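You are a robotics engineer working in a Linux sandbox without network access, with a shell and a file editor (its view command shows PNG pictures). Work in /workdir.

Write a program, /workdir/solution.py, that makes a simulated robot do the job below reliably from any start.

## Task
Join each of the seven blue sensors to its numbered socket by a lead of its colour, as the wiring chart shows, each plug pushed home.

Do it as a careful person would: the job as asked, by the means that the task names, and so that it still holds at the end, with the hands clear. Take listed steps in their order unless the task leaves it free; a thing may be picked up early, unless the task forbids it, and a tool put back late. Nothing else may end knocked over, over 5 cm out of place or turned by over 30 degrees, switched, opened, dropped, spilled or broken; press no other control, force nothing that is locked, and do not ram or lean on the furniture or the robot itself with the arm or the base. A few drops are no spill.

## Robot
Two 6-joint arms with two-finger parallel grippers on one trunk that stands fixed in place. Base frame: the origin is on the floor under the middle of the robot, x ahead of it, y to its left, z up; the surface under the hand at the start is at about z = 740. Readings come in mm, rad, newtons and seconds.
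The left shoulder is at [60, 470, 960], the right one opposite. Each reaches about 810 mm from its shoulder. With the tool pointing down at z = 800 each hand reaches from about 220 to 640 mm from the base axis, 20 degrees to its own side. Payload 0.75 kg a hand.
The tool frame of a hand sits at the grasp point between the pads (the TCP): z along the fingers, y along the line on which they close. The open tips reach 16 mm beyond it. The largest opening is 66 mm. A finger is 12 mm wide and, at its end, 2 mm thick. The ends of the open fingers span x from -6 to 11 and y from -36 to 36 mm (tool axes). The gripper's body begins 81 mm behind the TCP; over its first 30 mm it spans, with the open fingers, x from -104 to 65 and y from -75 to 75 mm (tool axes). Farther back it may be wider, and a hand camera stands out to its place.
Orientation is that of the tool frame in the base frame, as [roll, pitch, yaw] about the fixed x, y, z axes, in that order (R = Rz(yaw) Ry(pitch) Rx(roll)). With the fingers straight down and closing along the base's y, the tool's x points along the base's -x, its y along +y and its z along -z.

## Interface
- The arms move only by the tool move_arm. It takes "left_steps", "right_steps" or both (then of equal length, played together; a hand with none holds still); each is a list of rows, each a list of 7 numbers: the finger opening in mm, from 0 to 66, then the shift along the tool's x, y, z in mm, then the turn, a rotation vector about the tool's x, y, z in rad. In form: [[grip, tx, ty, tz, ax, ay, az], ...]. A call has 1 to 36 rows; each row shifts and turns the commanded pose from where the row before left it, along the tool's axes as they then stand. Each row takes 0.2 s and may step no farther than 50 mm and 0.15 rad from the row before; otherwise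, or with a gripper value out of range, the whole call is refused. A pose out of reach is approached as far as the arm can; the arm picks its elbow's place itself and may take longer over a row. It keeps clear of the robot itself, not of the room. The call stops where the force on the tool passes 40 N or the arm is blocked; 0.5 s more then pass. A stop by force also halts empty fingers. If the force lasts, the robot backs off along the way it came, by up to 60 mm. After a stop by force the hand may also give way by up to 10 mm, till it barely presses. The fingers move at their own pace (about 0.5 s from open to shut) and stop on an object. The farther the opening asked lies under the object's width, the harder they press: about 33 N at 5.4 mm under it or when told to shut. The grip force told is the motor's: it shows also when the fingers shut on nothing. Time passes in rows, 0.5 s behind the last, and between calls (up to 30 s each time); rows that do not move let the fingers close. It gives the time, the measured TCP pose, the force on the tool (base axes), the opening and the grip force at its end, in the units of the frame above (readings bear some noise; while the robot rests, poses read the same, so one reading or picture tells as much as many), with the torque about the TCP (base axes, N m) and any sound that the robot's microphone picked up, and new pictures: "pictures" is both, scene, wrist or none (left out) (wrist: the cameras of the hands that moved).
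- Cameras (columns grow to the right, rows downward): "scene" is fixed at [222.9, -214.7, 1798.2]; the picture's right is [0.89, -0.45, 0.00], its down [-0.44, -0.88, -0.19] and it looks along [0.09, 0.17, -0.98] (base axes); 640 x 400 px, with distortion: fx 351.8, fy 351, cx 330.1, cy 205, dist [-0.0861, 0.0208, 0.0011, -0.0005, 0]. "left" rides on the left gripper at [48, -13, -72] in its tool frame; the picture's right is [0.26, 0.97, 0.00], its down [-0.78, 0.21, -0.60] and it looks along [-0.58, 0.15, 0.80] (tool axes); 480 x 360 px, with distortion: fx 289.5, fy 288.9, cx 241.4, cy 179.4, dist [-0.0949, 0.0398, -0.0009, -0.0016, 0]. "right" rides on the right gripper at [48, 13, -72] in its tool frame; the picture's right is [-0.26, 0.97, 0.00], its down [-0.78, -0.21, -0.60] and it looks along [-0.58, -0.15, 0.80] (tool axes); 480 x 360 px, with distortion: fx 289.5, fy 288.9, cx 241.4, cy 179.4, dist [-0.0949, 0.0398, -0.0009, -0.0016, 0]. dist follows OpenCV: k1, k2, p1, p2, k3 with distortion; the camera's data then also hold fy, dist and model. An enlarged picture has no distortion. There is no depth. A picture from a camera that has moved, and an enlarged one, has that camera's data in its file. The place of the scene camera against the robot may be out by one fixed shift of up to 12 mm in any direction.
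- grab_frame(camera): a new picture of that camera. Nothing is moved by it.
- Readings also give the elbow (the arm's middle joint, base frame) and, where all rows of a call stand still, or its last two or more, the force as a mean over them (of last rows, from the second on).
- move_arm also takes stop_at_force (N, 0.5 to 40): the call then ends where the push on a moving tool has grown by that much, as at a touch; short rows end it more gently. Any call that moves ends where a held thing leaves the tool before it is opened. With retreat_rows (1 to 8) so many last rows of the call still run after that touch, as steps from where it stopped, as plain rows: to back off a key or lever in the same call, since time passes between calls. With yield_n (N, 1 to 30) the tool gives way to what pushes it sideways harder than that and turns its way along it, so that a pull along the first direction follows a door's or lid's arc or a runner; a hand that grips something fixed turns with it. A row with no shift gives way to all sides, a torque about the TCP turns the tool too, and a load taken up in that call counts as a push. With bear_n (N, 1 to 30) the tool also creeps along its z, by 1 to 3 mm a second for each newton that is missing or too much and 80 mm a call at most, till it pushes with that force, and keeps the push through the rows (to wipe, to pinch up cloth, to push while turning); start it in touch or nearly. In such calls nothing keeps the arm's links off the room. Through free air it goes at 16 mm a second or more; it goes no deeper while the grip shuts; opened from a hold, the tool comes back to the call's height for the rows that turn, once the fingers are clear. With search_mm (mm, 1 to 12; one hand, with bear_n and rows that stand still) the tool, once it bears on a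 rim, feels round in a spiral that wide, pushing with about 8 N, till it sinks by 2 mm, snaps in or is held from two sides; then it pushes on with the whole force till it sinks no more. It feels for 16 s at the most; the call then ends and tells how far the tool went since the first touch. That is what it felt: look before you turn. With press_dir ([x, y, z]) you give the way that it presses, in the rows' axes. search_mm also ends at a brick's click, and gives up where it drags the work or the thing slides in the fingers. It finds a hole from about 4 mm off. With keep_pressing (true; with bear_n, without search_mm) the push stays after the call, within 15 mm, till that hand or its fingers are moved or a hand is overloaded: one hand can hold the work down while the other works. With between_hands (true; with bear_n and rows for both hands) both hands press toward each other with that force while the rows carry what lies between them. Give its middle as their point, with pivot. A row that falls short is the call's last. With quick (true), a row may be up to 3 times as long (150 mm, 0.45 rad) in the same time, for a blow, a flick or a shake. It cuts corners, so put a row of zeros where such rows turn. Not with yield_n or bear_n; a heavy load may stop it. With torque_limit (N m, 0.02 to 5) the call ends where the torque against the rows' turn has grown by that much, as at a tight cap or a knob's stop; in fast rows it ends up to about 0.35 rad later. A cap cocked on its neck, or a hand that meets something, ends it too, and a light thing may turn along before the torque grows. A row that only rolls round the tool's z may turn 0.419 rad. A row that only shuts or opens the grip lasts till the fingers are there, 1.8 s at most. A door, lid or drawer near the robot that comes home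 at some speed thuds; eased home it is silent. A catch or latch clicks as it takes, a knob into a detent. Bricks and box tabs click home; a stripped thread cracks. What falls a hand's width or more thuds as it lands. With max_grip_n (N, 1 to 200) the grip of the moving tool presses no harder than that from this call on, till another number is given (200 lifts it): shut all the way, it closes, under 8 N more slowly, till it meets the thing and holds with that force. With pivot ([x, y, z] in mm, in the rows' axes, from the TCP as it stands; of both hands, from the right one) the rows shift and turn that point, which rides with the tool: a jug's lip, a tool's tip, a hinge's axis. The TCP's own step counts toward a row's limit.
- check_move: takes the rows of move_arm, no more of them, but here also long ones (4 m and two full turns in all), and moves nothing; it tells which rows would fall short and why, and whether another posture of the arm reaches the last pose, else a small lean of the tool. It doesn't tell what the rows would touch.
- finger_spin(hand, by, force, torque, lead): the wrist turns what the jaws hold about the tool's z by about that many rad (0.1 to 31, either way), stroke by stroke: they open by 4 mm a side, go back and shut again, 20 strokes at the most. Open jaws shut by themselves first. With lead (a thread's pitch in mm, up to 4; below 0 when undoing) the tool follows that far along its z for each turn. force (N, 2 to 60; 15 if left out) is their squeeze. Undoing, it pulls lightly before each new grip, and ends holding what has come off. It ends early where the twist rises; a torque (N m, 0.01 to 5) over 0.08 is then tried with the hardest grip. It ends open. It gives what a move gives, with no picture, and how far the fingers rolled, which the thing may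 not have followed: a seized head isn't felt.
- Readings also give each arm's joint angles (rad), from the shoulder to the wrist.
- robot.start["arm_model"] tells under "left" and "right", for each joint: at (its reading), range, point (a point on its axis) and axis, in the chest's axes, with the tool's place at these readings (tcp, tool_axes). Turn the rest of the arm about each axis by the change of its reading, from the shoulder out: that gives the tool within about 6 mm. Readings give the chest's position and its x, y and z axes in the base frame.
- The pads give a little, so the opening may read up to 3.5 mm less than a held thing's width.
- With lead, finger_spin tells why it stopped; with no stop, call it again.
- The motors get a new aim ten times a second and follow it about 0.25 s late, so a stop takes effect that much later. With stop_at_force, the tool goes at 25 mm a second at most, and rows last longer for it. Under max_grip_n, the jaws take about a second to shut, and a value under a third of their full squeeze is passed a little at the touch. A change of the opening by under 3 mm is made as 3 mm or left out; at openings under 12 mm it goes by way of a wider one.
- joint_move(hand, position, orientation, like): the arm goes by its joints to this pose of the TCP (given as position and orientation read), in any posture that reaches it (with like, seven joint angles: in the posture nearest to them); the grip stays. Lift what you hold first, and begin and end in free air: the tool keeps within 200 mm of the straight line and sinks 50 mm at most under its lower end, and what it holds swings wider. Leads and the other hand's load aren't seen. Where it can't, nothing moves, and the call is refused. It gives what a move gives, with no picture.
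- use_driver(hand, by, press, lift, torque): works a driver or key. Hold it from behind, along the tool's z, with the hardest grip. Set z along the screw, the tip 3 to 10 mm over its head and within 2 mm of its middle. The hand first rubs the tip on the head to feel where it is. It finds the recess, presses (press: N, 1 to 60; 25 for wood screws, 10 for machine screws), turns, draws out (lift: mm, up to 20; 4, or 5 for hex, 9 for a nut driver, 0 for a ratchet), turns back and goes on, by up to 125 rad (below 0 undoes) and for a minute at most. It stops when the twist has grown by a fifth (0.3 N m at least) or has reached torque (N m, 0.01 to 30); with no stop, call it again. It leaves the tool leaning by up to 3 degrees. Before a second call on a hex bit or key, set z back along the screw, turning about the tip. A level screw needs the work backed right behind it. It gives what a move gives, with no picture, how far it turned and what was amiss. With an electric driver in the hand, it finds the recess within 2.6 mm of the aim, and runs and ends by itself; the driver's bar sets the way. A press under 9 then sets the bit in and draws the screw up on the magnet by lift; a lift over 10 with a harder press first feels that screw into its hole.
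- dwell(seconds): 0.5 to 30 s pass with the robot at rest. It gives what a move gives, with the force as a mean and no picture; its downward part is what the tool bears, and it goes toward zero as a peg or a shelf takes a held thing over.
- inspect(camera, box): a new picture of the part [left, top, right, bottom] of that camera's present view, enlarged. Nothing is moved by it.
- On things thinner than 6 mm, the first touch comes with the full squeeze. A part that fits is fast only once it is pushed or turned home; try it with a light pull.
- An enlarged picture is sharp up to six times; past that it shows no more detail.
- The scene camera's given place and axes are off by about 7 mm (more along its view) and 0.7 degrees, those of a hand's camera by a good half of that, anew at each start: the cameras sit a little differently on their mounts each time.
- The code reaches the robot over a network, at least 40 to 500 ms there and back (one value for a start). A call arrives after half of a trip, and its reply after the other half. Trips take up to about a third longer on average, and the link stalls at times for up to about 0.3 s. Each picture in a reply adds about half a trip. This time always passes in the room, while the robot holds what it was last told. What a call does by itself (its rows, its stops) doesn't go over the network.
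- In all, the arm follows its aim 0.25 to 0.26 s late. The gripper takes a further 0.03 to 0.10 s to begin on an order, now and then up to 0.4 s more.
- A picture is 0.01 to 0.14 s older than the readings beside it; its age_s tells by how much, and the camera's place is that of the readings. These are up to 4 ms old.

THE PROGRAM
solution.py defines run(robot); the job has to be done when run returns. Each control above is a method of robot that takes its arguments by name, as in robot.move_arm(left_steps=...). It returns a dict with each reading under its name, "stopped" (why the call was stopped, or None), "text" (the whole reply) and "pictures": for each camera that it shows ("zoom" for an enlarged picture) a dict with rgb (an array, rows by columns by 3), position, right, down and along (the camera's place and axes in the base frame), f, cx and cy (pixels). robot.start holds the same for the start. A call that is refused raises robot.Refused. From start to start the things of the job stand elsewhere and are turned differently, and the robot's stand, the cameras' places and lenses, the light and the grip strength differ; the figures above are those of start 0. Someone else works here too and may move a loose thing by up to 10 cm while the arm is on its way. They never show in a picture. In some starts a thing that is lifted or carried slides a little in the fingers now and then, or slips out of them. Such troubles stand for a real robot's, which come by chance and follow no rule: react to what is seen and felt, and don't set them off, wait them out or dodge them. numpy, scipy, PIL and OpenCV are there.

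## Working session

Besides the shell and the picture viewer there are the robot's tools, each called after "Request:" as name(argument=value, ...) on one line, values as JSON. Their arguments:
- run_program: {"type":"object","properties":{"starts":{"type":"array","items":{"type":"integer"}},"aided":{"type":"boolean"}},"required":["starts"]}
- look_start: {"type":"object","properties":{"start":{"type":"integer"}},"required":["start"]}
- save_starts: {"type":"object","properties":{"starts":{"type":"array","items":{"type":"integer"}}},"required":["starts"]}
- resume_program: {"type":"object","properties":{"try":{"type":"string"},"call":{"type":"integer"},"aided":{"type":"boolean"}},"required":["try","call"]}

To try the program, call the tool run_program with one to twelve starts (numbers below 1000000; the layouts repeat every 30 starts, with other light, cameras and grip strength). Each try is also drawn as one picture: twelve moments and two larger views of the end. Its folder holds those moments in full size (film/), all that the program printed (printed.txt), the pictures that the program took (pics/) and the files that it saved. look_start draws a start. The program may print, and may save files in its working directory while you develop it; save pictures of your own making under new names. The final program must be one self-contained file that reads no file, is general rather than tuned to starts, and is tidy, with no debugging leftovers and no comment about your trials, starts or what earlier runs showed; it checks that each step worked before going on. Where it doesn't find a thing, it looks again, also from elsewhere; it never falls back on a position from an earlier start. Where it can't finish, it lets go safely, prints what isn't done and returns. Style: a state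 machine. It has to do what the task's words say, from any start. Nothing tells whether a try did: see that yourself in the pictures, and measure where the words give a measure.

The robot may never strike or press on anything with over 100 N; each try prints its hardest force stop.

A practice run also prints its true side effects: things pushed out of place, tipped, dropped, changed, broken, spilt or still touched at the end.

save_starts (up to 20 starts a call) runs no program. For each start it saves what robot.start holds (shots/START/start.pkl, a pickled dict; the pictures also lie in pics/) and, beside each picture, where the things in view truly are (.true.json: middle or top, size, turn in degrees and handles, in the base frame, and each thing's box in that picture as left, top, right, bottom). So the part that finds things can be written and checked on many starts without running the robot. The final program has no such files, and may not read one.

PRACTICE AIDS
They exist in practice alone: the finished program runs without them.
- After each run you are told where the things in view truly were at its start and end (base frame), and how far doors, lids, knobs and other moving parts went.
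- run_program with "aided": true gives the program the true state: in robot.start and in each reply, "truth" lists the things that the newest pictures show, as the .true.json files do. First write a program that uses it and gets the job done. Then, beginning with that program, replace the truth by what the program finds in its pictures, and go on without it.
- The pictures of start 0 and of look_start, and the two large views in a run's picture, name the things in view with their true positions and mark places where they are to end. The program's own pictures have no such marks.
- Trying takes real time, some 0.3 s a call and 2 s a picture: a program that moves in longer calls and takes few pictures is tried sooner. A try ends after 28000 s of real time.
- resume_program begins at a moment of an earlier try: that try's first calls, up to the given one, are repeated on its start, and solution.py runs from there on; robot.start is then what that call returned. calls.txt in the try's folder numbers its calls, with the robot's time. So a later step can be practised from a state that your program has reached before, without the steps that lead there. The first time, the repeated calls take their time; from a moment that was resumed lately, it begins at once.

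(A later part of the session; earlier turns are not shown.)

```bash
cd /workdir && cat src/j_job.py
```

```text
# ---------------------------------------------------------------- the job

class Job:
    """A state machine: each state is a method that returns the name of the next one.

    For each lead the main hand gets one plug and the helping hand the cable by the other plug. The
    main hand plugs in at the sensor, takes the other plug over and plugs it into the socket."""

    def __init__(self, robot):
        self.rig = Rig(robot)
        self.wiring, self.done = None, []
        self.sensor = self.main = self.helper = self.keeper = self.pick = None
        self.half_done = False  # the sensor's plug is in, the socket's is not
        self.setbacks, self.tried = [], []

    def run(self, state="find_panel"):
        while state:
            checkpoint(self, state)  #D
            try:
                state = getattr(self, state)()
            except (Setback, self.rig.robot.Refused, ValueError, cv2.error) as trouble:
                print(f"{state}: {trouble}")
                setback(self, trouble)  #D
                self.setbacks.append(state)
                state = "recover" if len(self.setbacks) < 14 and self.setbacks.count("choose_lead") < 3 else "give_up"

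    # ---- getting to know the place

    def find_panel(self):
        rig = self.rig
        for arm in rig.arms:
            rig.swing(arm, rig.READY)
            rig.swing(arm, arm.parking)
        if panel := spot_panel(rig.picture()):
            panel, pose, count = fit_panel(rig.close_up(None, panel.world([0, 0, SOCKET_TOP]), 190), panel)
            log("panel", panel.p, panel.yaw, count)  #D
            if count > 200:
                rig.panel, (rig.scene.p, rig.scene.R) = panel, pose
                return "calibrate"
        for arm in rig.arms:
            rig.look_at(arm, BENCH_MIDDLE, 15, 0, 450)
            rig.panel = spot_panel(rig.picture(arm))
            rig.park(arm)
            if rig.panel:
                return "calibrate"
        raise Setback("the panel isn't seen")

    def calibrate(self):
        rig = self.rig
        bench = rig.panel.world(lattice(np.array([0, 0, TABLE]), np.eye(3)[:2], (200, 280), (10, 10)))
        bench = bench[rig.panel.distance(bench) > 60]
        for arm in rig.arms:
            lights = []
            for outlook in ((15, 0, 400), (45, 10, 270), (90, 25, 250), (40, 40, 200), (-15, 30, 220)):
                rig.look_at(arm, rig.panel.world([0, 0, 785]), *outlook)
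                if view := rig.sight(arm, 120):
                    pixels = view.project(bench)
                    beyond_fingers = view.inside(pixels) & (pixels[:, 1] < view.size[1] / 4)
                    lights.append(sample(view.rgb, pixels[beyond_fingers]))
            rig.park(arm)
            if len(lights) < 3:
                raise Setback(f"the {arm.hand} camera doesn't make out the panel")
            arm.light = 0.9 * np.median(np.vstack(lights), axis=0)  # a hand at work shades the bench a little
        return "read_chart"

    def read_chart(self):
        """What the scene camera doesn't show of the chart and the labels, the hands' cameras do."""
        rig, panel, reader = self.rig, self.rig.panel, Reader()
        rig.chart = spot_chart(rig.picture(), panel)
        if rig.chart:
            table = rig.chart.world(lattice(np.array([0, 120]), np.eye(2), (200, 118), (10, 10)))
            reader.add_chart(rig.chart, rig.cover(table, 3.0))
        labels = panel.world(HOLES[:, None] + lattice(np.array([-22, 0, 0]), np.eye(3)[:2], (9, 22), (9, 5)))
        reader.add_labels(panel, rig.cover(labels.reshape(-1, 3), 6.0))
        for arm in rig.arms:
            if not reader.wiring():
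                self.read_with(arm, reader)
        self.wiring = reader.wiring()
        if not self.wiring:
            raise Setback("the chart can't be read")
        log("wiring", "".join(f"{self.wiring[k][0][0]}{self.wiring[k][1] + 1}" for k in range(7)))  #D
        self.setbacks.clear()
        return "choose_lead"

    def read_with(self, arm, reader):
        rig, panel = self.rig, self.rig.panel
        azimuth = 15 + 10 * (len(self.setbacks) % 3)
        for x in (-50, 25):
            rig.look_at(arm, panel.world([x, 0, 785]), azimuth - 10, 10, 330)
            if rig.sight(arm):
                reader.add_labels(panel, rig.free_half(arm))
        for height in (130, 60, 200):
            point = (rig.chart or Chart(*panel.world([170, 0, 0])[:2], panel.yaw)).world([0, height])
            rig.look_at(arm, point, azimuth, 40, 600)
            if chart := spot_chart(rig.picture(arm), panel):
                rig.chart = rig.chart or chart
                reader.add_chart(chart, rig.free_half(arm))
        rig.park(arm)

    # ---- choosing the next lead

    def hole_azimuth(self, arm, hole):
        """The cost of pushing a plug into a hole with an arm, and the best direction to come from."""
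        held, costs = Plug("", [27, 0, 27], [-0.82, 0, -0.57]), []
        choices = (0, 10, 20, -10, 28) if hole < 7 else (85, 75, 65, 58)
        for choice in choices:
            azimuth = arm.side * choice * DEGREE
            poses = [upright(held, self.rig.panel.holes[hole] + UP * z, azimuth) for z in (-12, 60)]
            cost = max(awkwardness(arm.joints(pose)) for pose in poses)
            costs.append((cost + 0.002 * (choice - choices[0]) ** 2, azimuth))
        return min(costs)

    def effort(self, arm, sensor):
        return self.hole_azimuth(arm, 7 + sensor)[0] + self.hole_azimuth(arm, self.wiring[sensor][1])[0]

    def next_sensors(self, done):
        """The sensors that may come next, with their arms and costs. A hand comes at a sensor over its
        empty neighbours, so the row is filled from within outward."""
        left, right = self.rig.arms
        if done:
            return [(arm, k, 0.0) for arm, k in ((left, min(done) - 1), (right, max(done) + 1)) if 0 <= k < 7]
        costs = [[self.effort(arm, k) for k in range(7)] for arm in (left, right)]
        return [(arm, k, sum(costs[0][:k]) + sum(costs[1][k + 1:]) + costs[a][k])
                for a, arm in enumerate((left, right)) for k in range(7)]

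    def surveys(self):
        """Plans of the bench: from the scene camera, and then part by part from the hands' cameras."""
        rig, y = self.rig, self.rig.panel.p[1]
        low, high = np.array([170, y - 540]), np.array([750, y + 540])
        area = lattice(np.r_[(low + high) / 2, PLUG_LEVEL], np.eye(3)[:2], (high - low) / 2 - 15, (15, 15))
        yield Survey(rig.cover(area, 3.0), low, high)
        for arm in rig.arms:
            for x, lean in ((290, -10), (390, 0), (490, 5), (590, 10)):
                rig.look_at(arm, np.array([x, y - arm.side * 260, TABLE]), 0, lean, 430)
                yield Survey(rig.free_half(arm), low, high)
            rig.park(arm)

    def options(self, survey):
        """Ways to go on, each with its cost, main hand, sensor and pick. A lead that is lifted from
        under another drags that along, which is worst near the bench's front edge; so the cost looks
        ahead for an order that avoids this."""
        rig, done = self.rig, frozenset(self.done)

        def in_view(plug):
            sight = np.linspace(plug.at(25.0), survey.p, 60)
            return min(rig.panel.distance(sight).min(), rig.chart.distance(sight).min()) > 3

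        leads = frozenset(survey.leads([plug for plug in survey.plugs if in_view(plug)]))

        @functools.cache
        def drag(lead, other):
            return survey.drag(lead, other) * (3 if course(*other)[:, 0].mean() < self.row[0] - 60 else 1)

        def tangle(lead, sensor, done, leads):
            return sum(drag(lead, other) for other in leads) + ahead(done | {sensor}, leads - {lead})

        @functools.cache
        def ahead(done, leads):
            return min((tangle(lead, k, done, leads) for _, k, _ in self.next_sensors(done) for lead in leads
                        if lead[0].colour == self.wiring[k][0]), default=0)

        sensors = self.next_sensors(done)
        for lead, arm, grip in itertools.product(leads, rig.arms, (BY_PLUG, BY_CABLE)):
            fitting = [option for option in sensors if self.wiring[option[1]][0] == lead[0].colour]
            for plug in lead if fitting else ():
                if not (pick := best_pick(rig, survey, plug, arm, grip)):
                    continue
                pick.cost += 60 * max(0.75 - plug.score, 0) + 40 * rig.panel.covers(plug.at(grip.place))
                pick.cost += sum(5 if old.grip is grip else 2 for old in self.tried
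                                 if np.linalg.norm(old.plug.tip - plug.tip) < 20)
                if any(drag(lead, other) for other in leads):
                    pick.entangled = arm.side * (course(*lead)[:, 1].mean() - self.row[1]) < 0
                    pick.cost += 4 * (not pick.entangled)
                for main, sensor, effort in fitting:
                    swap = (arm is main) != (grip is BY_PLUG)
                    yield pick.cost + effort + 3 * swap + tangle(lead, sensor, done, leads), main, sensor, pick
        log("leads", *[f"{l[0].colour[0]}{len(l)}" + "".join(f"<{t[0].colour[0]}{drag(l, t)}" for t in leads if drag(l, t)) for l in leads])  #D

    def choose_lead(self):
        rig = self.rig
        for arm in rig.arms:
            rig.park(arm)
        if len(self.done) == 7:
            if rig.pops:
                print("Not done for sure: a plug was heard to come out again")
            return None
        best = None
        for survey in self.surveys():
            found = min(self.options(survey), key=lambda option: option[0], default=None)
            if found and np.isfinite(found[0]) and (not best or found[3].cost < best[3].cost - 3):
                best = found
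            keepsurvey(survey, best or (np.inf,))  #D
            if best and best[3].cost < 16 and best[3].plug.score > 0.7:
                break
        if not best:
            raise Setback("no lead of the next colour is within reach")
        _, self.main, self.sensor, self.pick = best
        self.helper = rig.other(self.main)
        k = self.pick  #D
        log("CHOSE", self.sensor, self.main.hand, round(best[0], 1), round(k.cost, 1), "E" * int(k.entangled), k.arm.hand, k.grip.place, k.plug.colour, k.plug.tip, np.degrees([k.angle, k.skew, k.tilt]), round(k.opening), round(k.finger_room(rig.panel)))  #D
        return "pick_up"

    # ---- getting a lead into both hands

    def pick_up(self):
        rig, pick, arm = self.rig, self.pick, self.pick.arm
        rig.park(rig.other(arm))
        self.tried.append(pick)
        arm.opening = 44.0
        rig.travel(arm, pick.pose(LOOK_HEIGHT))
        plug = rig.find_plug(arm, pick.plug, (16, 16, 0), 0.25, lying=True)
        if plug is None:
            raise Setback("the plug isn't where it lay")
        pick.plug, arm.opening = plug, pick.opening
        if pick.finger_room(rig.panel) < -2:
            raise Setback("the plug lies too near the panel for this grip")
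        for height in (20, 7):
            rig.go({arm: pick.pose(height)}, 100)
            rig.settle(arm, pick.pose(height), (1.2, 1.0), tries=5)
        rig.go({arm: pick.pose()}, 60)
        log("down", arm.pose[0] - pick.pose()[0])  #D
        rig.shut_on(arm, pick.grip, pick.gripped(), gently=True)
        rig.go({arm: arm.placed(arm.reading[0] + 70 * UP)}, 100)
        rig.measure_held(arm)
        self.keeper = arm
        return "draw_out" if pick.entangled else "hang_lead"

    def draw_out(self):
        """Draws a lead low over the bench, away from the panel and the front edge, so that what it
        drags along ends on the open bench."""
        arm = self.keeper
        x, y = arm.reading[0][0], self.row[1] - arm.side * 360
        behind = np.clip(x, self.row[0] + 70, 560)
        self.rig.go({arm: arm.placed([(x + behind) / 2, y, 900])}, 80)
        self.rig.go({arm: arm.placed([behind, y, 950])}, 80)
        return "hang_lead"

    @property
    def row(self):
        """The middle of the row of sockets."""
        return self.rig.panel.holes[3]

    @property
    def front(self):
        """The x of the place in front of the panel where leads pass from hand to hand."""
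        return np.clip(280, self.row[0] - 105, self.row[0] - 80)

    def offer(self, arm):
        """The posture in which an arm lets its lead hang free. The cable leaves the fingers the way
        that it will later run, which keeps the lead from getting twisted."""
        if arm.grip is BY_CABLE:
            x, R = -45, leaning(arm.side * 90 * DEGREE, 95 * DEGREE, -1) @ rot(2, arm.side * 70 * DEGREE)
        else:
            x, R = 50, leaning(arm.side * 60 * DEGREE, 55 * DEGREE) @ rot(2, -arm.side * 90 * DEGREE)
        postures = (arm.joints((np.array([self.front + x - back, 0, 1270]), R)) for back in range(0, 160, 10))
        return self.rig.reach(arm, next((q for q in postures if q is not None and q[2] > 0.45), None))

    def hang_lead(self):
        """The keeping hand lifts the lead till it hangs free, and takes it round the finished leads
        to the front of the panel. The other hand lets go of it."""
        rig, keeper, other = self.rig, self.keeper, self.rig.other(self.keeper)
        offer = self.offer(keeper)
        if other.grip:
            rig.go({arm: arm.placed([self.front, -arm.side * 140, 1060]) for arm in rig.arms}, 100)
            low = upright(other.held, np.array([self.front, -other.side * 30, 900]), other.side * 90 * DEGREE)
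            rig.go({keeper: offer, other: low}, 100)
            overview(rig)  #D
            rig.let_go(other, 120)
        else:
            x, y, z = keeper.reading[0]
            if z < 1000:
                rig.go({keeper: keeper.placed([np.clip(x, 300, 560), y, 1040], offer)}, 120)
                rig.go({keeper: keeper.placed([np.clip(x, 300, 560), y, 1270], offer)}, 40, smooth=True)
                if self.pick.entangled: dump("t", rig.picture())  #D
                if self.done and x > self.row[0] - 40 and abs(y - self.row[1]) > 170:
                    beside = self.row[1] + np.clip(y - self.row[1], -260, 260)
                    rig.go({keeper: keeper.placed([max(self.front + 20, 300), beside, 1270], offer)}, 70, smooth=True)
            rig.go({keeper: offer}, 70, smooth=True)
        return "take_hanging"

    def watch(self, arm, guess, reaches):
        """The pose of a hanging plug, when it has stopped swinging."""
        before, misses = None, 0
        for _ in range(14):
            plug = self.rig.find_plug(arm, guess, np.add(reaches, 10 * misses), 0.4 + 0.1 * misses)
            if plug:  #D
                log("watch", now(), plug.at(31.0), plug.axis, round(plug.score, 2), plug.at(31.0) - self.rig.other(arm).pose[0])  #D
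            if plug and before and np.linalg.norm(plug.at(31.0) - before.at(31.0)) < 3:
                return plug
            misses += plug is None
            if misses > 4:
                break
            self.rig.call("dwell", seconds=4.0 if before else 0.5)
            self.rig.check_grips()
            before = plug
        raise Setback("the hanging plug isn't seen at rest")

    def take(self, arm, grip, guess, azimuths, angle, reaches):
        """Takes a plug that hangs near a guess, once it hangs still; by choice from the first azimuth."""
        rig, angle = self.rig, angle * DEGREE

        def outlook(azimuth, share):
            toward = heading(arm.side * azimuth * DEGREE)
            gripping = grip.pose(Plug(guess.colour, guess.tip, UP), toward, angle, 5.0)
            sight = gripping[1] @ unit([-0.36, 0.08 * -arm.side, 1]) * (140 + share * 1.6 * reaches[0])
            pose = guess.at(25.0) - sight - gripping[1] @ arm.mount[0], gripping[1]
            strain = awkwardness(arm.joints(pose)) + awkwardness(arm.joints(gripping))
            return 0.2 * strain + abs(azimuth - azimuths[0]) / 15 + 2 * (1 - share), toward, pose

        _, toward, pose = min(itertools.starmap(outlook, itertools.product(azimuths, (1, 0.6))),
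                              key=lambda option: option[0])
        log("take", round(_, 1), toward)  #D
        arm.opening = 44.0
        rig.travel(arm, pose)
        plug = self.watch(arm, guess, reaches)
        pose = grip.pose(plug, toward, angle, 5.0)
        rig.go({arm: moved(pose, -45 * pose[1][:, 2])}, 100)
        plug = self.watch(arm, plug, (10, 8, 15))
        pose = grip.pose(plug, toward, angle, 5.0)
        rig.go({arm: pose}, 80)
        rig.settle(arm, pose, (1.5, 1.5), tries=4)
        rig.shut_on(arm, grip, plug)
        rig.measure_held(arm)

    def take_hanging(self):
        keeper, arm = self.keeper, self.rig.other(self.keeper)
        top = keeper.held.carried(keeper.pose)
        guess = Plug(top.colour, np.r_[top.at(keeper.grip.place + 50)[:2], keeper.pose[0][2] - CABLE_LENGTH], UP)
        if arm is self.main:
            self.take(arm, BY_PLUG, guess, (35, 20, 50, 5, 65), 57, (55, 35, 50))
        else:
            self.take(arm, BY_CABLE, guess, (90, 75, 105, 60), 80, (55, 35, 50))
        if (keeper is self.main) == (keeper.grip is BY_PLUG):
            return "plug_sensor"
        self.keeper = arm
        return "hang_lead"

    # ---- plugging in

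    def work_at(self, hole, escort=lambda back: {}):
        return HoleWork(self.rig, self.main, hole, self.hole_azimuth(self.main, hole)[1], escort)

    def holding(self, place):
        """The pose in which the helping hand holds the lead by its cable at a place."""
        poses = [(np.array(place, float), leaning(self.helper.side * azimuth * DEGREE, 80 * DEGREE, -1))
                 for azimuth in (90, 80, 70)]
        return min(poses, key=lambda pose: awkwardness(self.helper.joints(pose)))

    def plug_sensor(self):
        """The helping hand keeps the cable ahead of the other one's fingers. Coming from above, it
        keeps the cable nearly taut at first: a slack loop could catch on the other gripper's body."""
        rig, main, helper = self.rig, self.main, self.helper

        def near(x, y, z):
            return rig.panel.holes[7 + self.sensor] + [x, main.side * y, z]

        work = self.work_at(7 + self.sensor, lambda back: {helper: self.holding(near(-140, 150 - 0.4 * back, 180))})
        first = near(-180, 145, 430) if helper is self.keeper else near(-210, 120, 330)
        for ours, facing, theirs in ((near(-190, -50, 180), main.side * 60 * DEGREE, first),
                                     (near(-25, -120, 180), work.azimuth, near(-140, 100, 240))):
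            rig.go({main: upright(main.held, ours, facing), helper: self.holding(theirs)}, 100)
        overview(rig)  #D
        work.insert()
        self.half_done = True
        rig.let_go(main, 110)
        rig.go({main: main.placed(main.reading[0] + [-30, -main.side * 50, 100])}, 100)
        return "hand_over"

    @property
    def passing_place(self):
        """Where the cable's free end is held for the main hand while the other end is in the sensor."""
        top = self.rig.panel.holes[7 + self.sensor] + 44 * UP
        y = -self.main.side * np.clip(-self.main.side * top[1], -60, 150)
        return np.array([top[0] - 200, y, top[2] + np.sqrt(max(265 ** 2 - 200 ** 2 - (y - top[1]) ** 2, 130 ** 2))])

    def hand_over(self):
        rig, main, helper, place = self.rig, self.main, self.helper, self.passing_place
        waiting = place - 35 * UP - 130 * heading(main.side * 35 * DEGREE)
        rig.travel(main, (waiting, leaning(main.side * 20 * DEGREE, 55 * DEGREE)))
        rig.go({helper: self.holding(place)}, 100)
        self.take(main, BY_PLUG, helper.held.carried(helper.pose), (20, 35, 50), 55, (14, 12, 15))
        return "plug_socket"

    def hand_back(self):
        """The helping hand takes the cable again, so that the main hand can take the plug anew."""
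        rig, main, helper = self.rig, self.main, self.helper
        rig.go({main: upright(main.held, self.passing_place - BY_CABLE.place * UP, main.side * 20 * DEGREE)}, 100)
        main.held.score = 0.3
        rig.measure_held(main)
        plug = main.held.carried(main.pose)
        pose = BY_CABLE.pose(plug, self.holding(self.passing_place)[1][:, 2], 80 * DEGREE, 3.0)
        helper.opening = 28.0
        rig.travel(helper, moved(pose, -110 * pose[1][:, 2]))
        rig.go({helper: pose}, 60)
        rig.settle(helper, pose, (1.5, 1.5), tries=4)
        rig.shut_on(helper, BY_CABLE, plug)
        rig.let_go(main, 110)
        return "hand_over"

    def plug_socket(self):
        rig, main = self.rig, self.main
        if self.helper.grip:
            rig.let_go(self.helper, 120)
        rig.park(self.helper)
        self.work_at(self.wiring[self.sensor][1]).insert()
        self.done.append(self.sensor)
        self.half_done, self.setbacks, self.tried = False, [], []
        rig.let_go(main, 110)
        rig.go({main: main.placed(main.reading[0] + [-20, 0, 100])}, 100)
        overview(rig)  #D
        return "choose_lead"

    # ---- setbacks

    def recover(self):
        """Goes on from what the hands hold now. A step is tried twice before the lead is begun anew."""
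        rig = self.rig
        failed = next((state for state in reversed(self.setbacks) if state != "recover"), None)
        for arm in rig.arms:
            if arm.grip and not arm.holds and (arm.gap < 1 or rig.other(arm).holds or arm.pose[0][2] < 860):
                rig.let_go(arm, 40)
            if arm.pose[0][2] < 880:
                if self.setbacks[-1] == "recover":  # caught under a lead: try another way out
                    rig.go({arm: arm.placed(arm.reading[0] + 50 * heading(2.4 * len(self.setbacks)))}, 40)
                rig.go({arm: arm.placed(np.r_[arm.reading[0][:2], 940])}, 60)
            if arm.adrift:
                rig.swing(arm, arm.q)
        if not self.wiring:
            return failed
        holders = [arm for arm in (self.helper, self.main) if arm and arm.grip]
        again = self.setbacks.count(failed) % 2 and all(arm.holds for arm in holders)
        if self.half_done:
            if holders and all(arm.holds for arm in holders) and self.setbacks.count(failed) < 4:
                if not self.main.grip:
                    return "hand_over"
                return "hand_back" if failed == "plug_socket" and not self.helper.grip else "plug_socket"
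            for arm in holders:
                rig.let_go(arm, 120)
            return "unplug"
        if not holders:
            return "choose_lead"
        self.keeper = holders[0]
        return "hang_lead" if again or len(holders) == 2 else "lay_down"

    def unplug(self):
        """Takes a lead whose other end has got away by the plug that is in the sensor."""
        rig, main = self.rig, self.main
        rig.park(self.helper)
        if self.work_at(7 + self.sensor).unplug(self.wiring[self.sensor][0]):
            self.half_done, self.keeper = False, main
            return "hang_lead"
        self.half_done = False
        return "choose_lead"

    def lay_down(self):
        """Lays the lead out on the bench: where it lay, or else beside the panel."""
        rig, arm = self.rig, self.keeper
        arm.grip = None
        if arm is self.pick.arm:
            (place, R), behind = self.pick.pose(), 130 * self.pick.gripped().axis
        else:
            place = np.array([min(self.row[0] + 140, 540), self.row[1] - arm.side * 300, TABLE + 15])
            R, behind = leaning(arm.side * 20 * DEGREE, 0), np.array([-150, 0, 0])
        q = rig.reach(arm, (place + 15 * UP, R))
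        for height, share, wrist in ((500, 1, None), (330, 1, None), (200, 0.3, q), (70, 0, q), (15, 0, q)):
            rig.go({arm: arm.placed(place + share * behind + height * UP, wrist)}, 70)
        rig.let_go(arm, 90)
        return "choose_lead"

    def give_up(self):
        rig = self.rig
        for arm in rig.arms:
            with contextlib.suppress(Setback, rig.robot.Refused):
                if arm.grip and not self.half_done and not rig.other(arm).grip:
                    self.keeper = arm
                    self.lay_down()
                elif arm.grip:
                    rig.let_go(arm, 120)
                rig.park(arm)
        print("Not done: the leads of the sensors", [k + 1 for k in range(7) if k not in self.done], "from the left")


def run(robot):
    Job(robot).run()
```

```bash
cd /workdir && cat src/g_rig.py src/f_arm.py
```

```text
# ---------------------------------------------------------------- moving and looking

class Setback(Exception):
    """A step did not work out."""


class Rig:
    """Both arms and the cameras, with what is known of the things that the arms must keep off."""

    READY = np.array([0.45, -0.17, 1.65, 0.0, 1.68, 0.0])

    def __init__(self, robot):
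        self.robot, self.calibration = robot, Calibration()
        self.arms = [Arm(robot.start, hand, self.calibration) for hand in HANDS]
        self.scene = View(robot.start["pictures"]["scene"])
        self.panel = self.chart = None
        self.heard, self.pops = "", 0
        for arm in self.arms:
            behind, outward = np.r_[2.3, self.READY[1:]], np.r_[-1.0, self.READY[1:]]
            arm.parking = outward if self.hides(arm, behind) > self.hides(arm, outward) + 0.1 else behind

    def hides(self, arm, q):
        """The share of the bench that an arm in a posture would hide from the scene camera."""
        middles, radii = arm.balls(q)
        rays = unit(lattice(BENCH_MIDDLE, np.eye(3)[:2], (280, 500), (40, 40)) - self.scene.p)
        ways = middles - self.scene.p
        near = np.linalg.norm(np.cross(ways[:, None], rays), axis=2) < radii[:, None] + 20
        return (near & (ways @ rays.T > 0)).any(0).mean()

    def other(self, arm):
        return self.arms[1 - self.arms.index(arm)]

    def call(self, control, **arguments):
        reply = getattr(self.robot, control)(**arguments)
        for arm in self.arms:
            arm.take(reply)
        sound = " ".join(line for line in reply["text"].splitlines() if line.startswith("heard"))
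        self.heard += sound
        self.pops += "pop" in sound
        return reply

    def play(self, aims, **options):
        """Takes each arm through its list of aims, given as joint angles or as told poses."""
        rows, told = {arm: [] for arm in aims}, {arm: arm.told for arm in aims}
        for step in zip(*aims.values()):
            poses = {arm: aim if isinstance(aim, tuple) else forward(arm.hand, aim) for arm, aim in zip(aims, step)}
            sizes = [np.linalg.norm(pose_change(told[arm], pose).reshape(2, 3), axis=1) for arm, pose in poses.items()]
            for left in range(1 + int((np.array(sizes) / [48, 0.145]).max()), 0, -1):
                for arm, pose in poses.items():
                    p, R = told[arm]
                    shift, turning = pose_change(told[arm], pose).reshape(2, 3) @ R / left
                    shift, turning = shift.round(1), turning.round(3)  # the steps that the robot takes
                    rows[arm].append([arm.opening, *shift.tolist(), *turning.tolist()])
                    told[arm] = p + R @ shift, R @ turn(turning)
        for k in range(0, max(map(len, rows.values())), 36):
            steps = {arm.hand + "_steps": rows[arm][k:k + 36] for arm in rows}
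            reply = self.call("move_arm", **steps, **options)
            if reply["stopped"] or "out of reach" in reply["text"]:
                for arm in aims:
                    arm.told, arm.adrift = arm.reading, True
                raise Setback(f"the arm was stopped ({reply['stopped'] or 'out of reach'})")
        for arm in aims:
            arm.told = told[arm]
        self.check_grips()

    def check_grips(self):
        for arm in self.arms:
            if arm.grip and not arm.holds:
                raise Setback(f"the {arm.hand} hand doesn't hold the lead")

    def reach(self, arm, goal):
        """Joint angles for a goal that is given as a pose or as joint angles."""
        q = arm.joints(goal) if isinstance(goal, tuple) else goal
        if q is None:
            raise Setback(f"the {arm.hand} arm can't reach there")
        return q

    def go(self, goals, speed=150.0, smooth=False):
        """Moves arms straight to their goals, together; smoothly, for a hanging lead's sake."""
        ends = {arm: self.reach(arm, goal) for arm, goal in goals.items()}
        seconds = max(max(np.linalg.norm(forward(arm.hand, q)[0] - arm.reading[0]) / speed,
                          abs(q - arm.q).max() * 300 / speed) for arm, q in ends.items())
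        count = int(np.clip(seconds / 0.2, 21, 36)) if smooth else 1 + int(seconds / 0.2)
        shares = np.arange(1, count + 1) / count
        if smooth:
            shares -= np.sin(2 * np.pi * shares) / (2 * np.pi)
        aims = {}
        for arm, q in ends.items():
            way = arm.way(arm.q, q, shares[:-1]) + [q]
            aims[arm] = [arm.led(b, b - a) for a, b in zip([arm.q] + way, way)]
        self.play(aims)

    def clearance(self, arm, q):
        """How far the arm stays from the bench, the desk, the panel, the chart and the other arm."""
        middles, radii = arm.balls(q)
        others, their_radii = self.other(arm).balls(self.other(arm).q)
        gaps = [middles[:, 2] - TABLE, box_distance(middles, *DESK),
                (np.linalg.norm(middles[:, None] - others, axis=2) - their_radii).min(1)]
        gaps += [thing.distance(middles) for thing in (self.panel, self.chart) if thing]
        return (np.min(gaps, axis=0) - radii).min()

    def travel(self, arm, goal):
        """Moves an empty hand to a goal, by a way that keeps clear of things."""
        end = self.reach(arm, goal)
        if arm.parked:
            self.swing(arm, self.READY)
        a, b = arm.reading[0], forward(arm.hand, end)[0]
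        wanted = min(self.clearance(arm, arm.q) - 3, self.clearance(arm, end) - 3, 25)
        best = None
        for level, aside in ((0, 0), (950, 0), (1050, 0), (1050, 120), (1150, 120), (1100, 240)):
            stops = [arm.q, end]
            if level:
                shift = np.array([0, -arm.side * aside, 0])
                stops[1:1] = [arm.placed(np.r_[p[:2], max(p[2], level)] + shift, q) for q, p in ((arm.q, a), (end, b))]
            room = min(self.clearance(arm, q) for pair in zip(stops, stops[1:])
                       for q in arm.way(*pair, np.linspace(0, 1, 9)))
            if best is None or room > best[0]:
                best = room, stops
            if room >= wanted:
                break
        for q in best[1][1:]:
            if abs(q - arm.q).max() > 0.03 or q is end:
                self.go({arm: q})

    def swing(self, arm, q):
        """A joint move through free air, after which the told pose is known exactly."""
        p, R = forward(arm.hand, q)
        reply = self.call("joint_move", hand=arm.hand, position=p.tolist(), like=np.insert(q, 2, 0).tolist(),
                          orientation=Rotation.from_matrix(R).as_euler("xyz").tolist())
        arm.adrift = bool(reply["stopped"])
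        arm.told = arm.reading if arm.adrift else (p, R)
        if arm.adrift:
            raise Setback(f"the arm was stopped ({reply['stopped']})")

    def look_at(self, arm, point, azimuth, lean, distance):
        """Brings a point into the half of the hand camera's picture that the fingers leave free."""
        R = leaning(arm.side * azimuth * DEGREE, lean * DEGREE)
        place = point - R @ (unit(arm.mount[1] @ [0, -0.36, 1]) * distance + arm.mount[0])
        for _ in range(30):
            q = arm.joints((place, R))
            if q is not None and q[2] > 0.5:
                break
            place = place + 10 * unit((shoulder(arm.hand) + [200, 0, 0] - place) * [1, 1, 0])
        arm.opening = 8.0
        self.travel(arm, (place, R))

    def park(self, arm):
        """Takes an arm out of the way of the other one and of the scene camera."""
        if not arm.parked:
            self.travel(arm, self.READY)
            self.swing(arm, arm.parking)

    def creep(self, arm, pose):
        """A short move that also learns how far each joint has to be led."""
        goal = self.reach(arm, pose)
        way = goal - arm.q
        self.play({arm: [arm.led(goal, way)]})
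        arm.learn_lead(goal, way)

    def settle(self, arm, pose, within, point=(0, 0, 0), tries=8):
        """Creeps up to a pose, till a point of the tool is within these distances (level, height)."""
        for _ in range(tries):
            p, R = arm.pose
            miss = p + R @ point - pose[0] - pose[1] @ point
            if np.hypot(*miss[:2]) < within[0] and abs(miss[2]) < within[1]:
                return
            self.creep(arm, pose)

    def peck(self, arm, told):
        """Lifts the tool and lets it down to a told pose, always by the same way, so that the
        joints' friction holds it back alike each time."""
        across = unit(np.cross(UP, told[0] - shoulder(arm.hand)))
        way = np.array([(4, 34), (9, 35), (8, 28), (5, 22), (2.5, 16), (0, 10), (0, 5), (0, 0)]) @ [across, UP]
        raised = inverse(arm.hand, *told) - [0, 0.045, 0, 0, 0, 0]
        self.play({arm: [raised] + [moved(told, shift) for shift in way]})

    def press(self, arm, told, force):
        """Aims beyond a told pose by as much as makes the tool push with this force."""
        J = jacobian(arm.hand, arm.q)
        aim = nudged(told, J @ (J[:3].T @ force / arm.STIFFNESS))
        self.play({arm: [aim, aim]})

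    def set_fingers(self, arm, opening, grip=None, force=200):
        arm.opening, arm.grip = float(opening), grip
        self.play({arm: [arm.told]}, max_grip_n=force)

    def shut_on(self, arm, grip, plug, gently=False):
        """Grips a lead; gently and with the joints eased, where the fingers may brush something fixed."""
        if gently:
            self.play({arm: [arm.led(arm.q, 0)]})
            self.set_fingers(arm, 0, force=7)
        arm.held = Plug(plug.colour, plug.tip, plug.axis).seen_from(arm.pose)
        self.set_fingers(arm, 0, grip)
        log("shut", arm.hand, arm.gap, arm.held.tip, arm.held.axis)  #D

    def let_go(self, arm, back):
        arm.held = None
        self.set_fingers(arm, 28)
        p, R = arm.reading
        self.go({arm: arm.placed(p - back * R[:, 2])}, 100)

    def picture(self, arm=None, corner=None, zoom=1.0):
        """A picture from an arm's camera or the scene camera, or the part from a corner on, enlarged."""
        lens, name = (arm.lens, arm.hand) if arm else (self.scene, "scene")
        if zoom < 1.1:
            view = View(self.robot.grab_frame(camera=name)["pictures"][name])
        else:
            size = lens.size / zoom
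            corner = np.clip(corner, 0, lens.size - size)
            box = np.round(np.r_[corner, corner + size]).astype(int).tolist()
            view = View(self.robot.inspect(camera=name, box=box)["pictures"]["zoom"])
        if arm:
            R = view.R @ arm.mount[1].T
            arm.q = arm.merged(arm.q, (view.p - R @ arm.mount[0], R))
        view.p, view.R = arm.camera if arm else (self.scene.p, self.scene.R)
        return view

    def close_up(self, arm, point, radius):
        """A picture of all that lies within a radius of a point."""
        lens, pose = (arm.lens, arm.camera) if arm else (self.scene, (self.scene.p, self.scene.R))
        pixels = lens.project(point + radius * np.vstack([pose[1].T[:2], -pose[1].T[:2]]), pose)
        zoom = min((lens.size / np.ptp(pixels, axis=0)).min(), 6.0)
        return self.picture(arm, (pixels.min(0) + pixels.max(0) - lens.size / zoom) / 2, zoom)

    def cover(self, points, zoom):
        """Enlarged scene pictures that together show all these points."""
        views, size = [], self.scene.size / zoom
        pixels = self.scene.project(points)
        pixels = pixels[self.scene.inside(pixels, 3)]
        while len(pixels):
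            first = pixels[pixels[:, 0].argmin()]
            corners = np.clip(first - 3 - np.outer(np.linspace(0, 1, 9), [0, size[1] - 6]), 0, self.scene.size - size)
            shown = (abs(pixels - corners[:, None] - size / 2) <= size / 2 - 2).all(2)
            k = shown.sum(1).argmax()
            views.append(self.picture(None, corners[k], zoom))
            pixels = pixels[~shown[k]]
        return views

    def free_half(self, arm):
        """Two enlarged pictures that show what lies beyond a hand's fingers, with these painted out."""
        views = [self.picture(arm, (share * arm.lens.size[0], 0), 2.0) for share in (0, 0.5)]
        for view in views:
            tips = view.project(arm.pose[0] + 16 * arm.pose[1][:, 2])
            wedge = tips + [[-60, -50], [60, -50], [600, 170], [-600, 170]]
            view.rgb = cv2.fillConvexPoly(view.rgb.copy(), wedge.astype(np.int32), arm.light.tolist())
        return views

    def sight(self, arm, enough=45):
        """Corrects the calibration by an arm's picture of the panel. Returns the picture with the
        camera's pose as the picture itself tells it, or None if it doesn't show the panel."""
        view = self.picture(arm)
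        J, spread = self.calibration.spread(arm.hand, arm.q, arm.mount)
        fit = PanelFit(view, self.panel, spread + np.diag(np.r_[[1.5] * 3, [0.006] * 3] ** 2))
        d, _, count = fit.best()
        log("sight", arm.hand, count, d * DEG)  #D
        keepsight(view, d, count >= enough, arm)  #D
        if count < enough:
            return None
        held = arm.held and arm.held.carried(arm.pose).seen_from(arm.camera)
        self.calibration.learn(J, spread, *fit_pose(view, spread, *fit.edges(d, 2), 0.6, d)[:2])
        arm.held = held and held.carried(arm.camera).seen_from(arm.pose)
        view.p, view.R = nudged((view.p, view.R), d)
        return view

    def find_plug(self, arm, guess, reaches, swing, lying=False, held=False):
        """Looks for a plug near a guess with an arm's camera. The reaches are sideways, along the plug
        and toward the camera. Returns None if it isn't there."""
        middle = guess.at(31.0)
        view = self.close_up(arm, guess.at(24.0), max(reaches[0] + 20, reaches[1] + 32))
        distance = np.linalg.norm(middle - view.p)
        front = UP if lying else unit(np.cross(guess.axis, np.cross(view.p - middle, guess.axis)))
        side = unit(np.cross(front, guess.axis))
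        middles = lattice(middle, (side, guess.axis, front if lying else unit(view.p - middle)), reaches,
                          (1.5, 2.0, 0.08 * distance))
        axes = unit(lattice(guess.axis, (side, front), (0.1, swing) if held else (swing, 0), (0.12, 0.2)))
        spread = np.diag([16.0, 16.0, 4.0]) if lying else 0.06 * distance
        best = None
        for exposure in (1.0, 1.5, 0.7):
            finder = PlugFinder(view, exposure * arm.light, view.f[0] / distance)
            for rough in finder.best(guess.colour, middles, axes, 3, held):
                if best and best.score > 0.55:
                    break
                plug = fit_plug(view, rough, rough, spread, 0.25)
                plug.score *= finder.scores(plug.colour, plug.tip[None], plug.axis[None], held)[0]
                log("   cand", exposure, round(rough.score, 2), round(plug.score, 2), plug.at(31.0) - middle, plug.axis)  #D
                standing = not (lying or held) and plug.tip[2] < SENSOR_TOP + 50  # in the panel, not hanging
                if plug.score > (best.score if best else 0.2) and not standing:
                    best = plug
            if best and best.score > 0.55:
                break
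        if best and lying:  # its shadow can make a dark plug look larger, and so nearer
            sight = best.at(31.0) - view.p
            best.tip -= sight / sight[2] * max(best.at(31.0)[2] - PLUG_LEVEL - 2 - 25 * abs(best.axis[2]), 0)
        keep(view, guess, best, arm.light)  #D
        return best

    def measure_held(self, arm):
        """Looks how the plug sits in the fingers. A poor view doesn't overrule a better one."""
        if arm.grip is not BY_PLUG:
            return
        for reaches, swing in (((3, 8, 6), 0.3), ((3, 16, 12), 0.9)):
            known = arm.held.carried(arm.pose)
            if plug := self.find_plug(arm, known, reaches, swing, held=True):
                change = max(np.linalg.norm(plug.at(along) - known.at(along)) for along in (0.0, 40.0))
                doubt = min(0.2 + 0.1 * change, 0.55 if known.score > 0.3 else 0.38)
                if plug.score >= max(min(known.score, 0.65), doubt):
                    arm.held = plug.seen_from(arm.pose)
            log("held", arm.hand, arm.gap, arm.held.tip, arm.held.axis, plug and round(plug.score, 2) or 0)  #D
            if arm.held.score > 0.45:
                break


# ---------------------------------------------------------------- the arms

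# Balls (x, y, z, radius) that fill the hand behind the fingers' ends, in tool axes.
HAND_BALLS = np.array([[x, y, -97, 19] for x in (-12, 12) for y in (-58, -20, 20, 58)]
                      + [[0, -17, -52, 17], [0, 17, -52, 17], [50, 0, -92, 16], [-48, 0, -108, 20],
                         [-83, -8, -100, 22], [-83, 8, -100, 22], [0, 0, -140, 36], [0, 0, -195, 38]], float)
# Balls that fill a finger, with y counted from its pad.
FINGER_BALLS = np.array([[2.5, -3, 12, 7], [2, 2.5, -5, 9], [0, 7.5, -25, 13], [0, 12.5, -45, 17]])
DESK = (-300, -650, 0), (182, 650, 835)  # the box on which the arms stand


def jacobian(hand, q):
    pose = forward(hand, q)
    return np.stack([pose_change(pose, forward(hand, q + s)) / 1e-5 for s in 1e-5 * np.eye(6)], 1)


def with_tool_at(hand, q, place):
    """Joint angles with the wrist as in q that put the tool at a place, or as near as they can."""
    q = q.copy()
    for _ in range(12):
        p = forward(hand, q)[0]
        if np.linalg.norm(place - p) < 0.05:
            break
        J = np.stack([(forward(hand, q + s)[0] - p) / 1e-4 for s in 1e-4 * np.eye(6)[:3]], 1)
        q[:3] += np.clip(np.linalg.solve(J.T @ J + 200 * np.eye(3), J.T @ (place - p)), -0.3, 0.3)
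        q[:3] = np.clip(q[:3], JOINT_LOW[:3] + 0.03, JOINT_HIGH[:3] - 0.03)
    return q


def box_distance(points, low, high):
    d = np.maximum(np.asarray(low) - points, points - np.asarray(high))
    return np.linalg.norm(np.maximum(d, 0), axis=-1) + np.minimum(d.max(-1), 0)


class Arm:
    """One arm. It is steered in joint angles, each led by what friction and sag hold it back."""

    DRAG = np.array([1.8, 12.0, 6.5, 2.0, 3.0, 2.0]) * 1e-3
    SAG = np.array([0.0, 15.0, 5.0, 2.0, -1.0, 0.0]) * 1e-3
    FINE = np.array([0.5, 0.7, 0.8, 3.0, 2.0, 4.0]) * 1e-3
    STIFFNESS = np.array([55.0, 350.0, 300.0, 100.0, 48.0, 13.0]) * 1e3

    def __init__(self, start, hand, calibration):
        self.hand, self.side, self.calibration = hand, SIDE[hand], calibration
        self.take(start)
        self.told, self.opening = self.reading, 66.0
        self.lead = np.stack([-self.DRAG, self.DRAG]) - self.SAG
        view, (p, R) = View(start["pictures"][hand]), forward(hand, self.q)
        self.lens, self.mount = view, (R.T @ (view.p - p), R.T @ view.R)
        self.light = np.median(view.rgb[:len(view.rgb) // 2], axis=(0, 1))
        self.grip = self.held = self.parking = None
        self.adrift = False  # a stop has left the told pose unknown

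    def take(self, reply):
        def value(name):
            return np.array(reply[f"{self.hand}_{name}"], float)

        self.reading = value("position"), Rotation.from_euler("xyz", value("orientation")).as_matrix()
        self.q = self.merged(np.delete(value("joint angles"), 2), self.reading)
        self.gap = float(value("finger_gap"))

    def merged(self, q, pose):
        """The joint angles that best agree with a reading of them and one of the tool's pose."""
        weights = 5e-4 / np.array([0.15, 0.15, 0.15, 8e-4, 8e-4, 8e-4])
        J = jacobian(self.hand, q) * weights[:, None]
        gap = pose_change(forward(self.hand, q), pose) * weights
        return q + np.linalg.solve(J.T @ J + np.eye(6), J.T @ gap)

    @property
    def parked(self):
        return abs(self.q - self.parking).max() < 0.2

    @property
    def holds(self):
        return self.grip is not None and self.grip.gaps[0] < self.gap < self.grip.gaps[1]

    @property
    def pose(self):
        return self.calibration.tool(self.hand, self.q)

    @property
    def camera(self):
        return self.calibration.camera(self.hand, self.q, self.mount)

    def joints(self, pose):
        """Joint angles for a pose, or None if it is out of reach."""
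        q = self.calibration.joints(self.hand, *pose)
        return q if q is not None and (q > JOINT_LOW + 0.02).all() and (q < JOINT_HIGH - 0.02).all() else None

    def placed(self, place, q=None):
        """Joint angles that take the tool to a place, with the wrist as it is, or as in q."""
        return with_tool_at(self.hand, self.q if q is None else q, np.array(place, float))

    def balls(self, q):
        """Middles and radii of balls that fill the hand and the forearm."""
        p, R = self.calibration.tool(self.hand, q)
        elbow = shoulder(self.hand) + rot(2, self.side * q[0]) @ rot(1, q[1]) @ UPPER_ARM
        forearm = np.linspace(elbow, p - R[:, 2] * HAND_LENGTH, 7)[:-1]
        return np.vstack([p + HAND_BALLS[:, :3] @ R.T, forearm]), np.r_[HAND_BALLS[:, 3], [36.0] * 6]

    def way(self, start, end, shares):
        """Joint angles on the way on which the tool goes straight and the wrist's joints turn evenly."""
        a, b = forward(self.hand, start)[0], forward(self.hand, end)[0]
        return [with_tool_at(self.hand, start + (end - start) * s, a + (b - a) * s) for s in shares]

    def led(self, q, way):
        share = 0.5 + 0.5 * np.clip(way / self.FINE, -1, 1) ** 3
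        return q + self.lead[0] * (1 - share) + self.lead[1] * share

    def learn_lead(self, goal, way):
        miss = np.clip(goal - self.q, -0.008, 0.008) * np.array([0.6, 0.7, 0.7, 0.2, 0.3, 0.2])
        self.lead[0] += miss * np.where(way < 0, 1, 0.5)
        self.lead[1] += miss * np.where(way > 0, 1, 0.5)


class Grip:
    """A way to hold a lead: the place (mm from the plug's tip), whether the tip points to the hand
    camera's side (1) or away from it (-1), and the finger gaps that show it to be held."""

    def __init__(self, place, sign, gaps):
        self.place, self.sign, self.gaps = place, sign, gaps

    def pose(self, plug, toward, angle, depth):
        """The tool pose with the fingers coming along toward, at an angle to the plug's tip."""
        across = unit(toward - (toward @ plug.axis) * plug.axis)
        z = np.sin(angle) * across - np.cos(angle) * plug.axis
        x = -self.sign * (np.sin(angle) * plug.axis + np.cos(angle) * across)
        R = np.stack([x, np.cross(z, x), z], 1)
        return plug.at(self.place) - R @ [2.5, 0, depth], R


BY_PLUG = Grip(31.0, 1, (9.5, 16.5))
BY_CABLE = Grip(66.0, -1, (1.0, 7.0))
```

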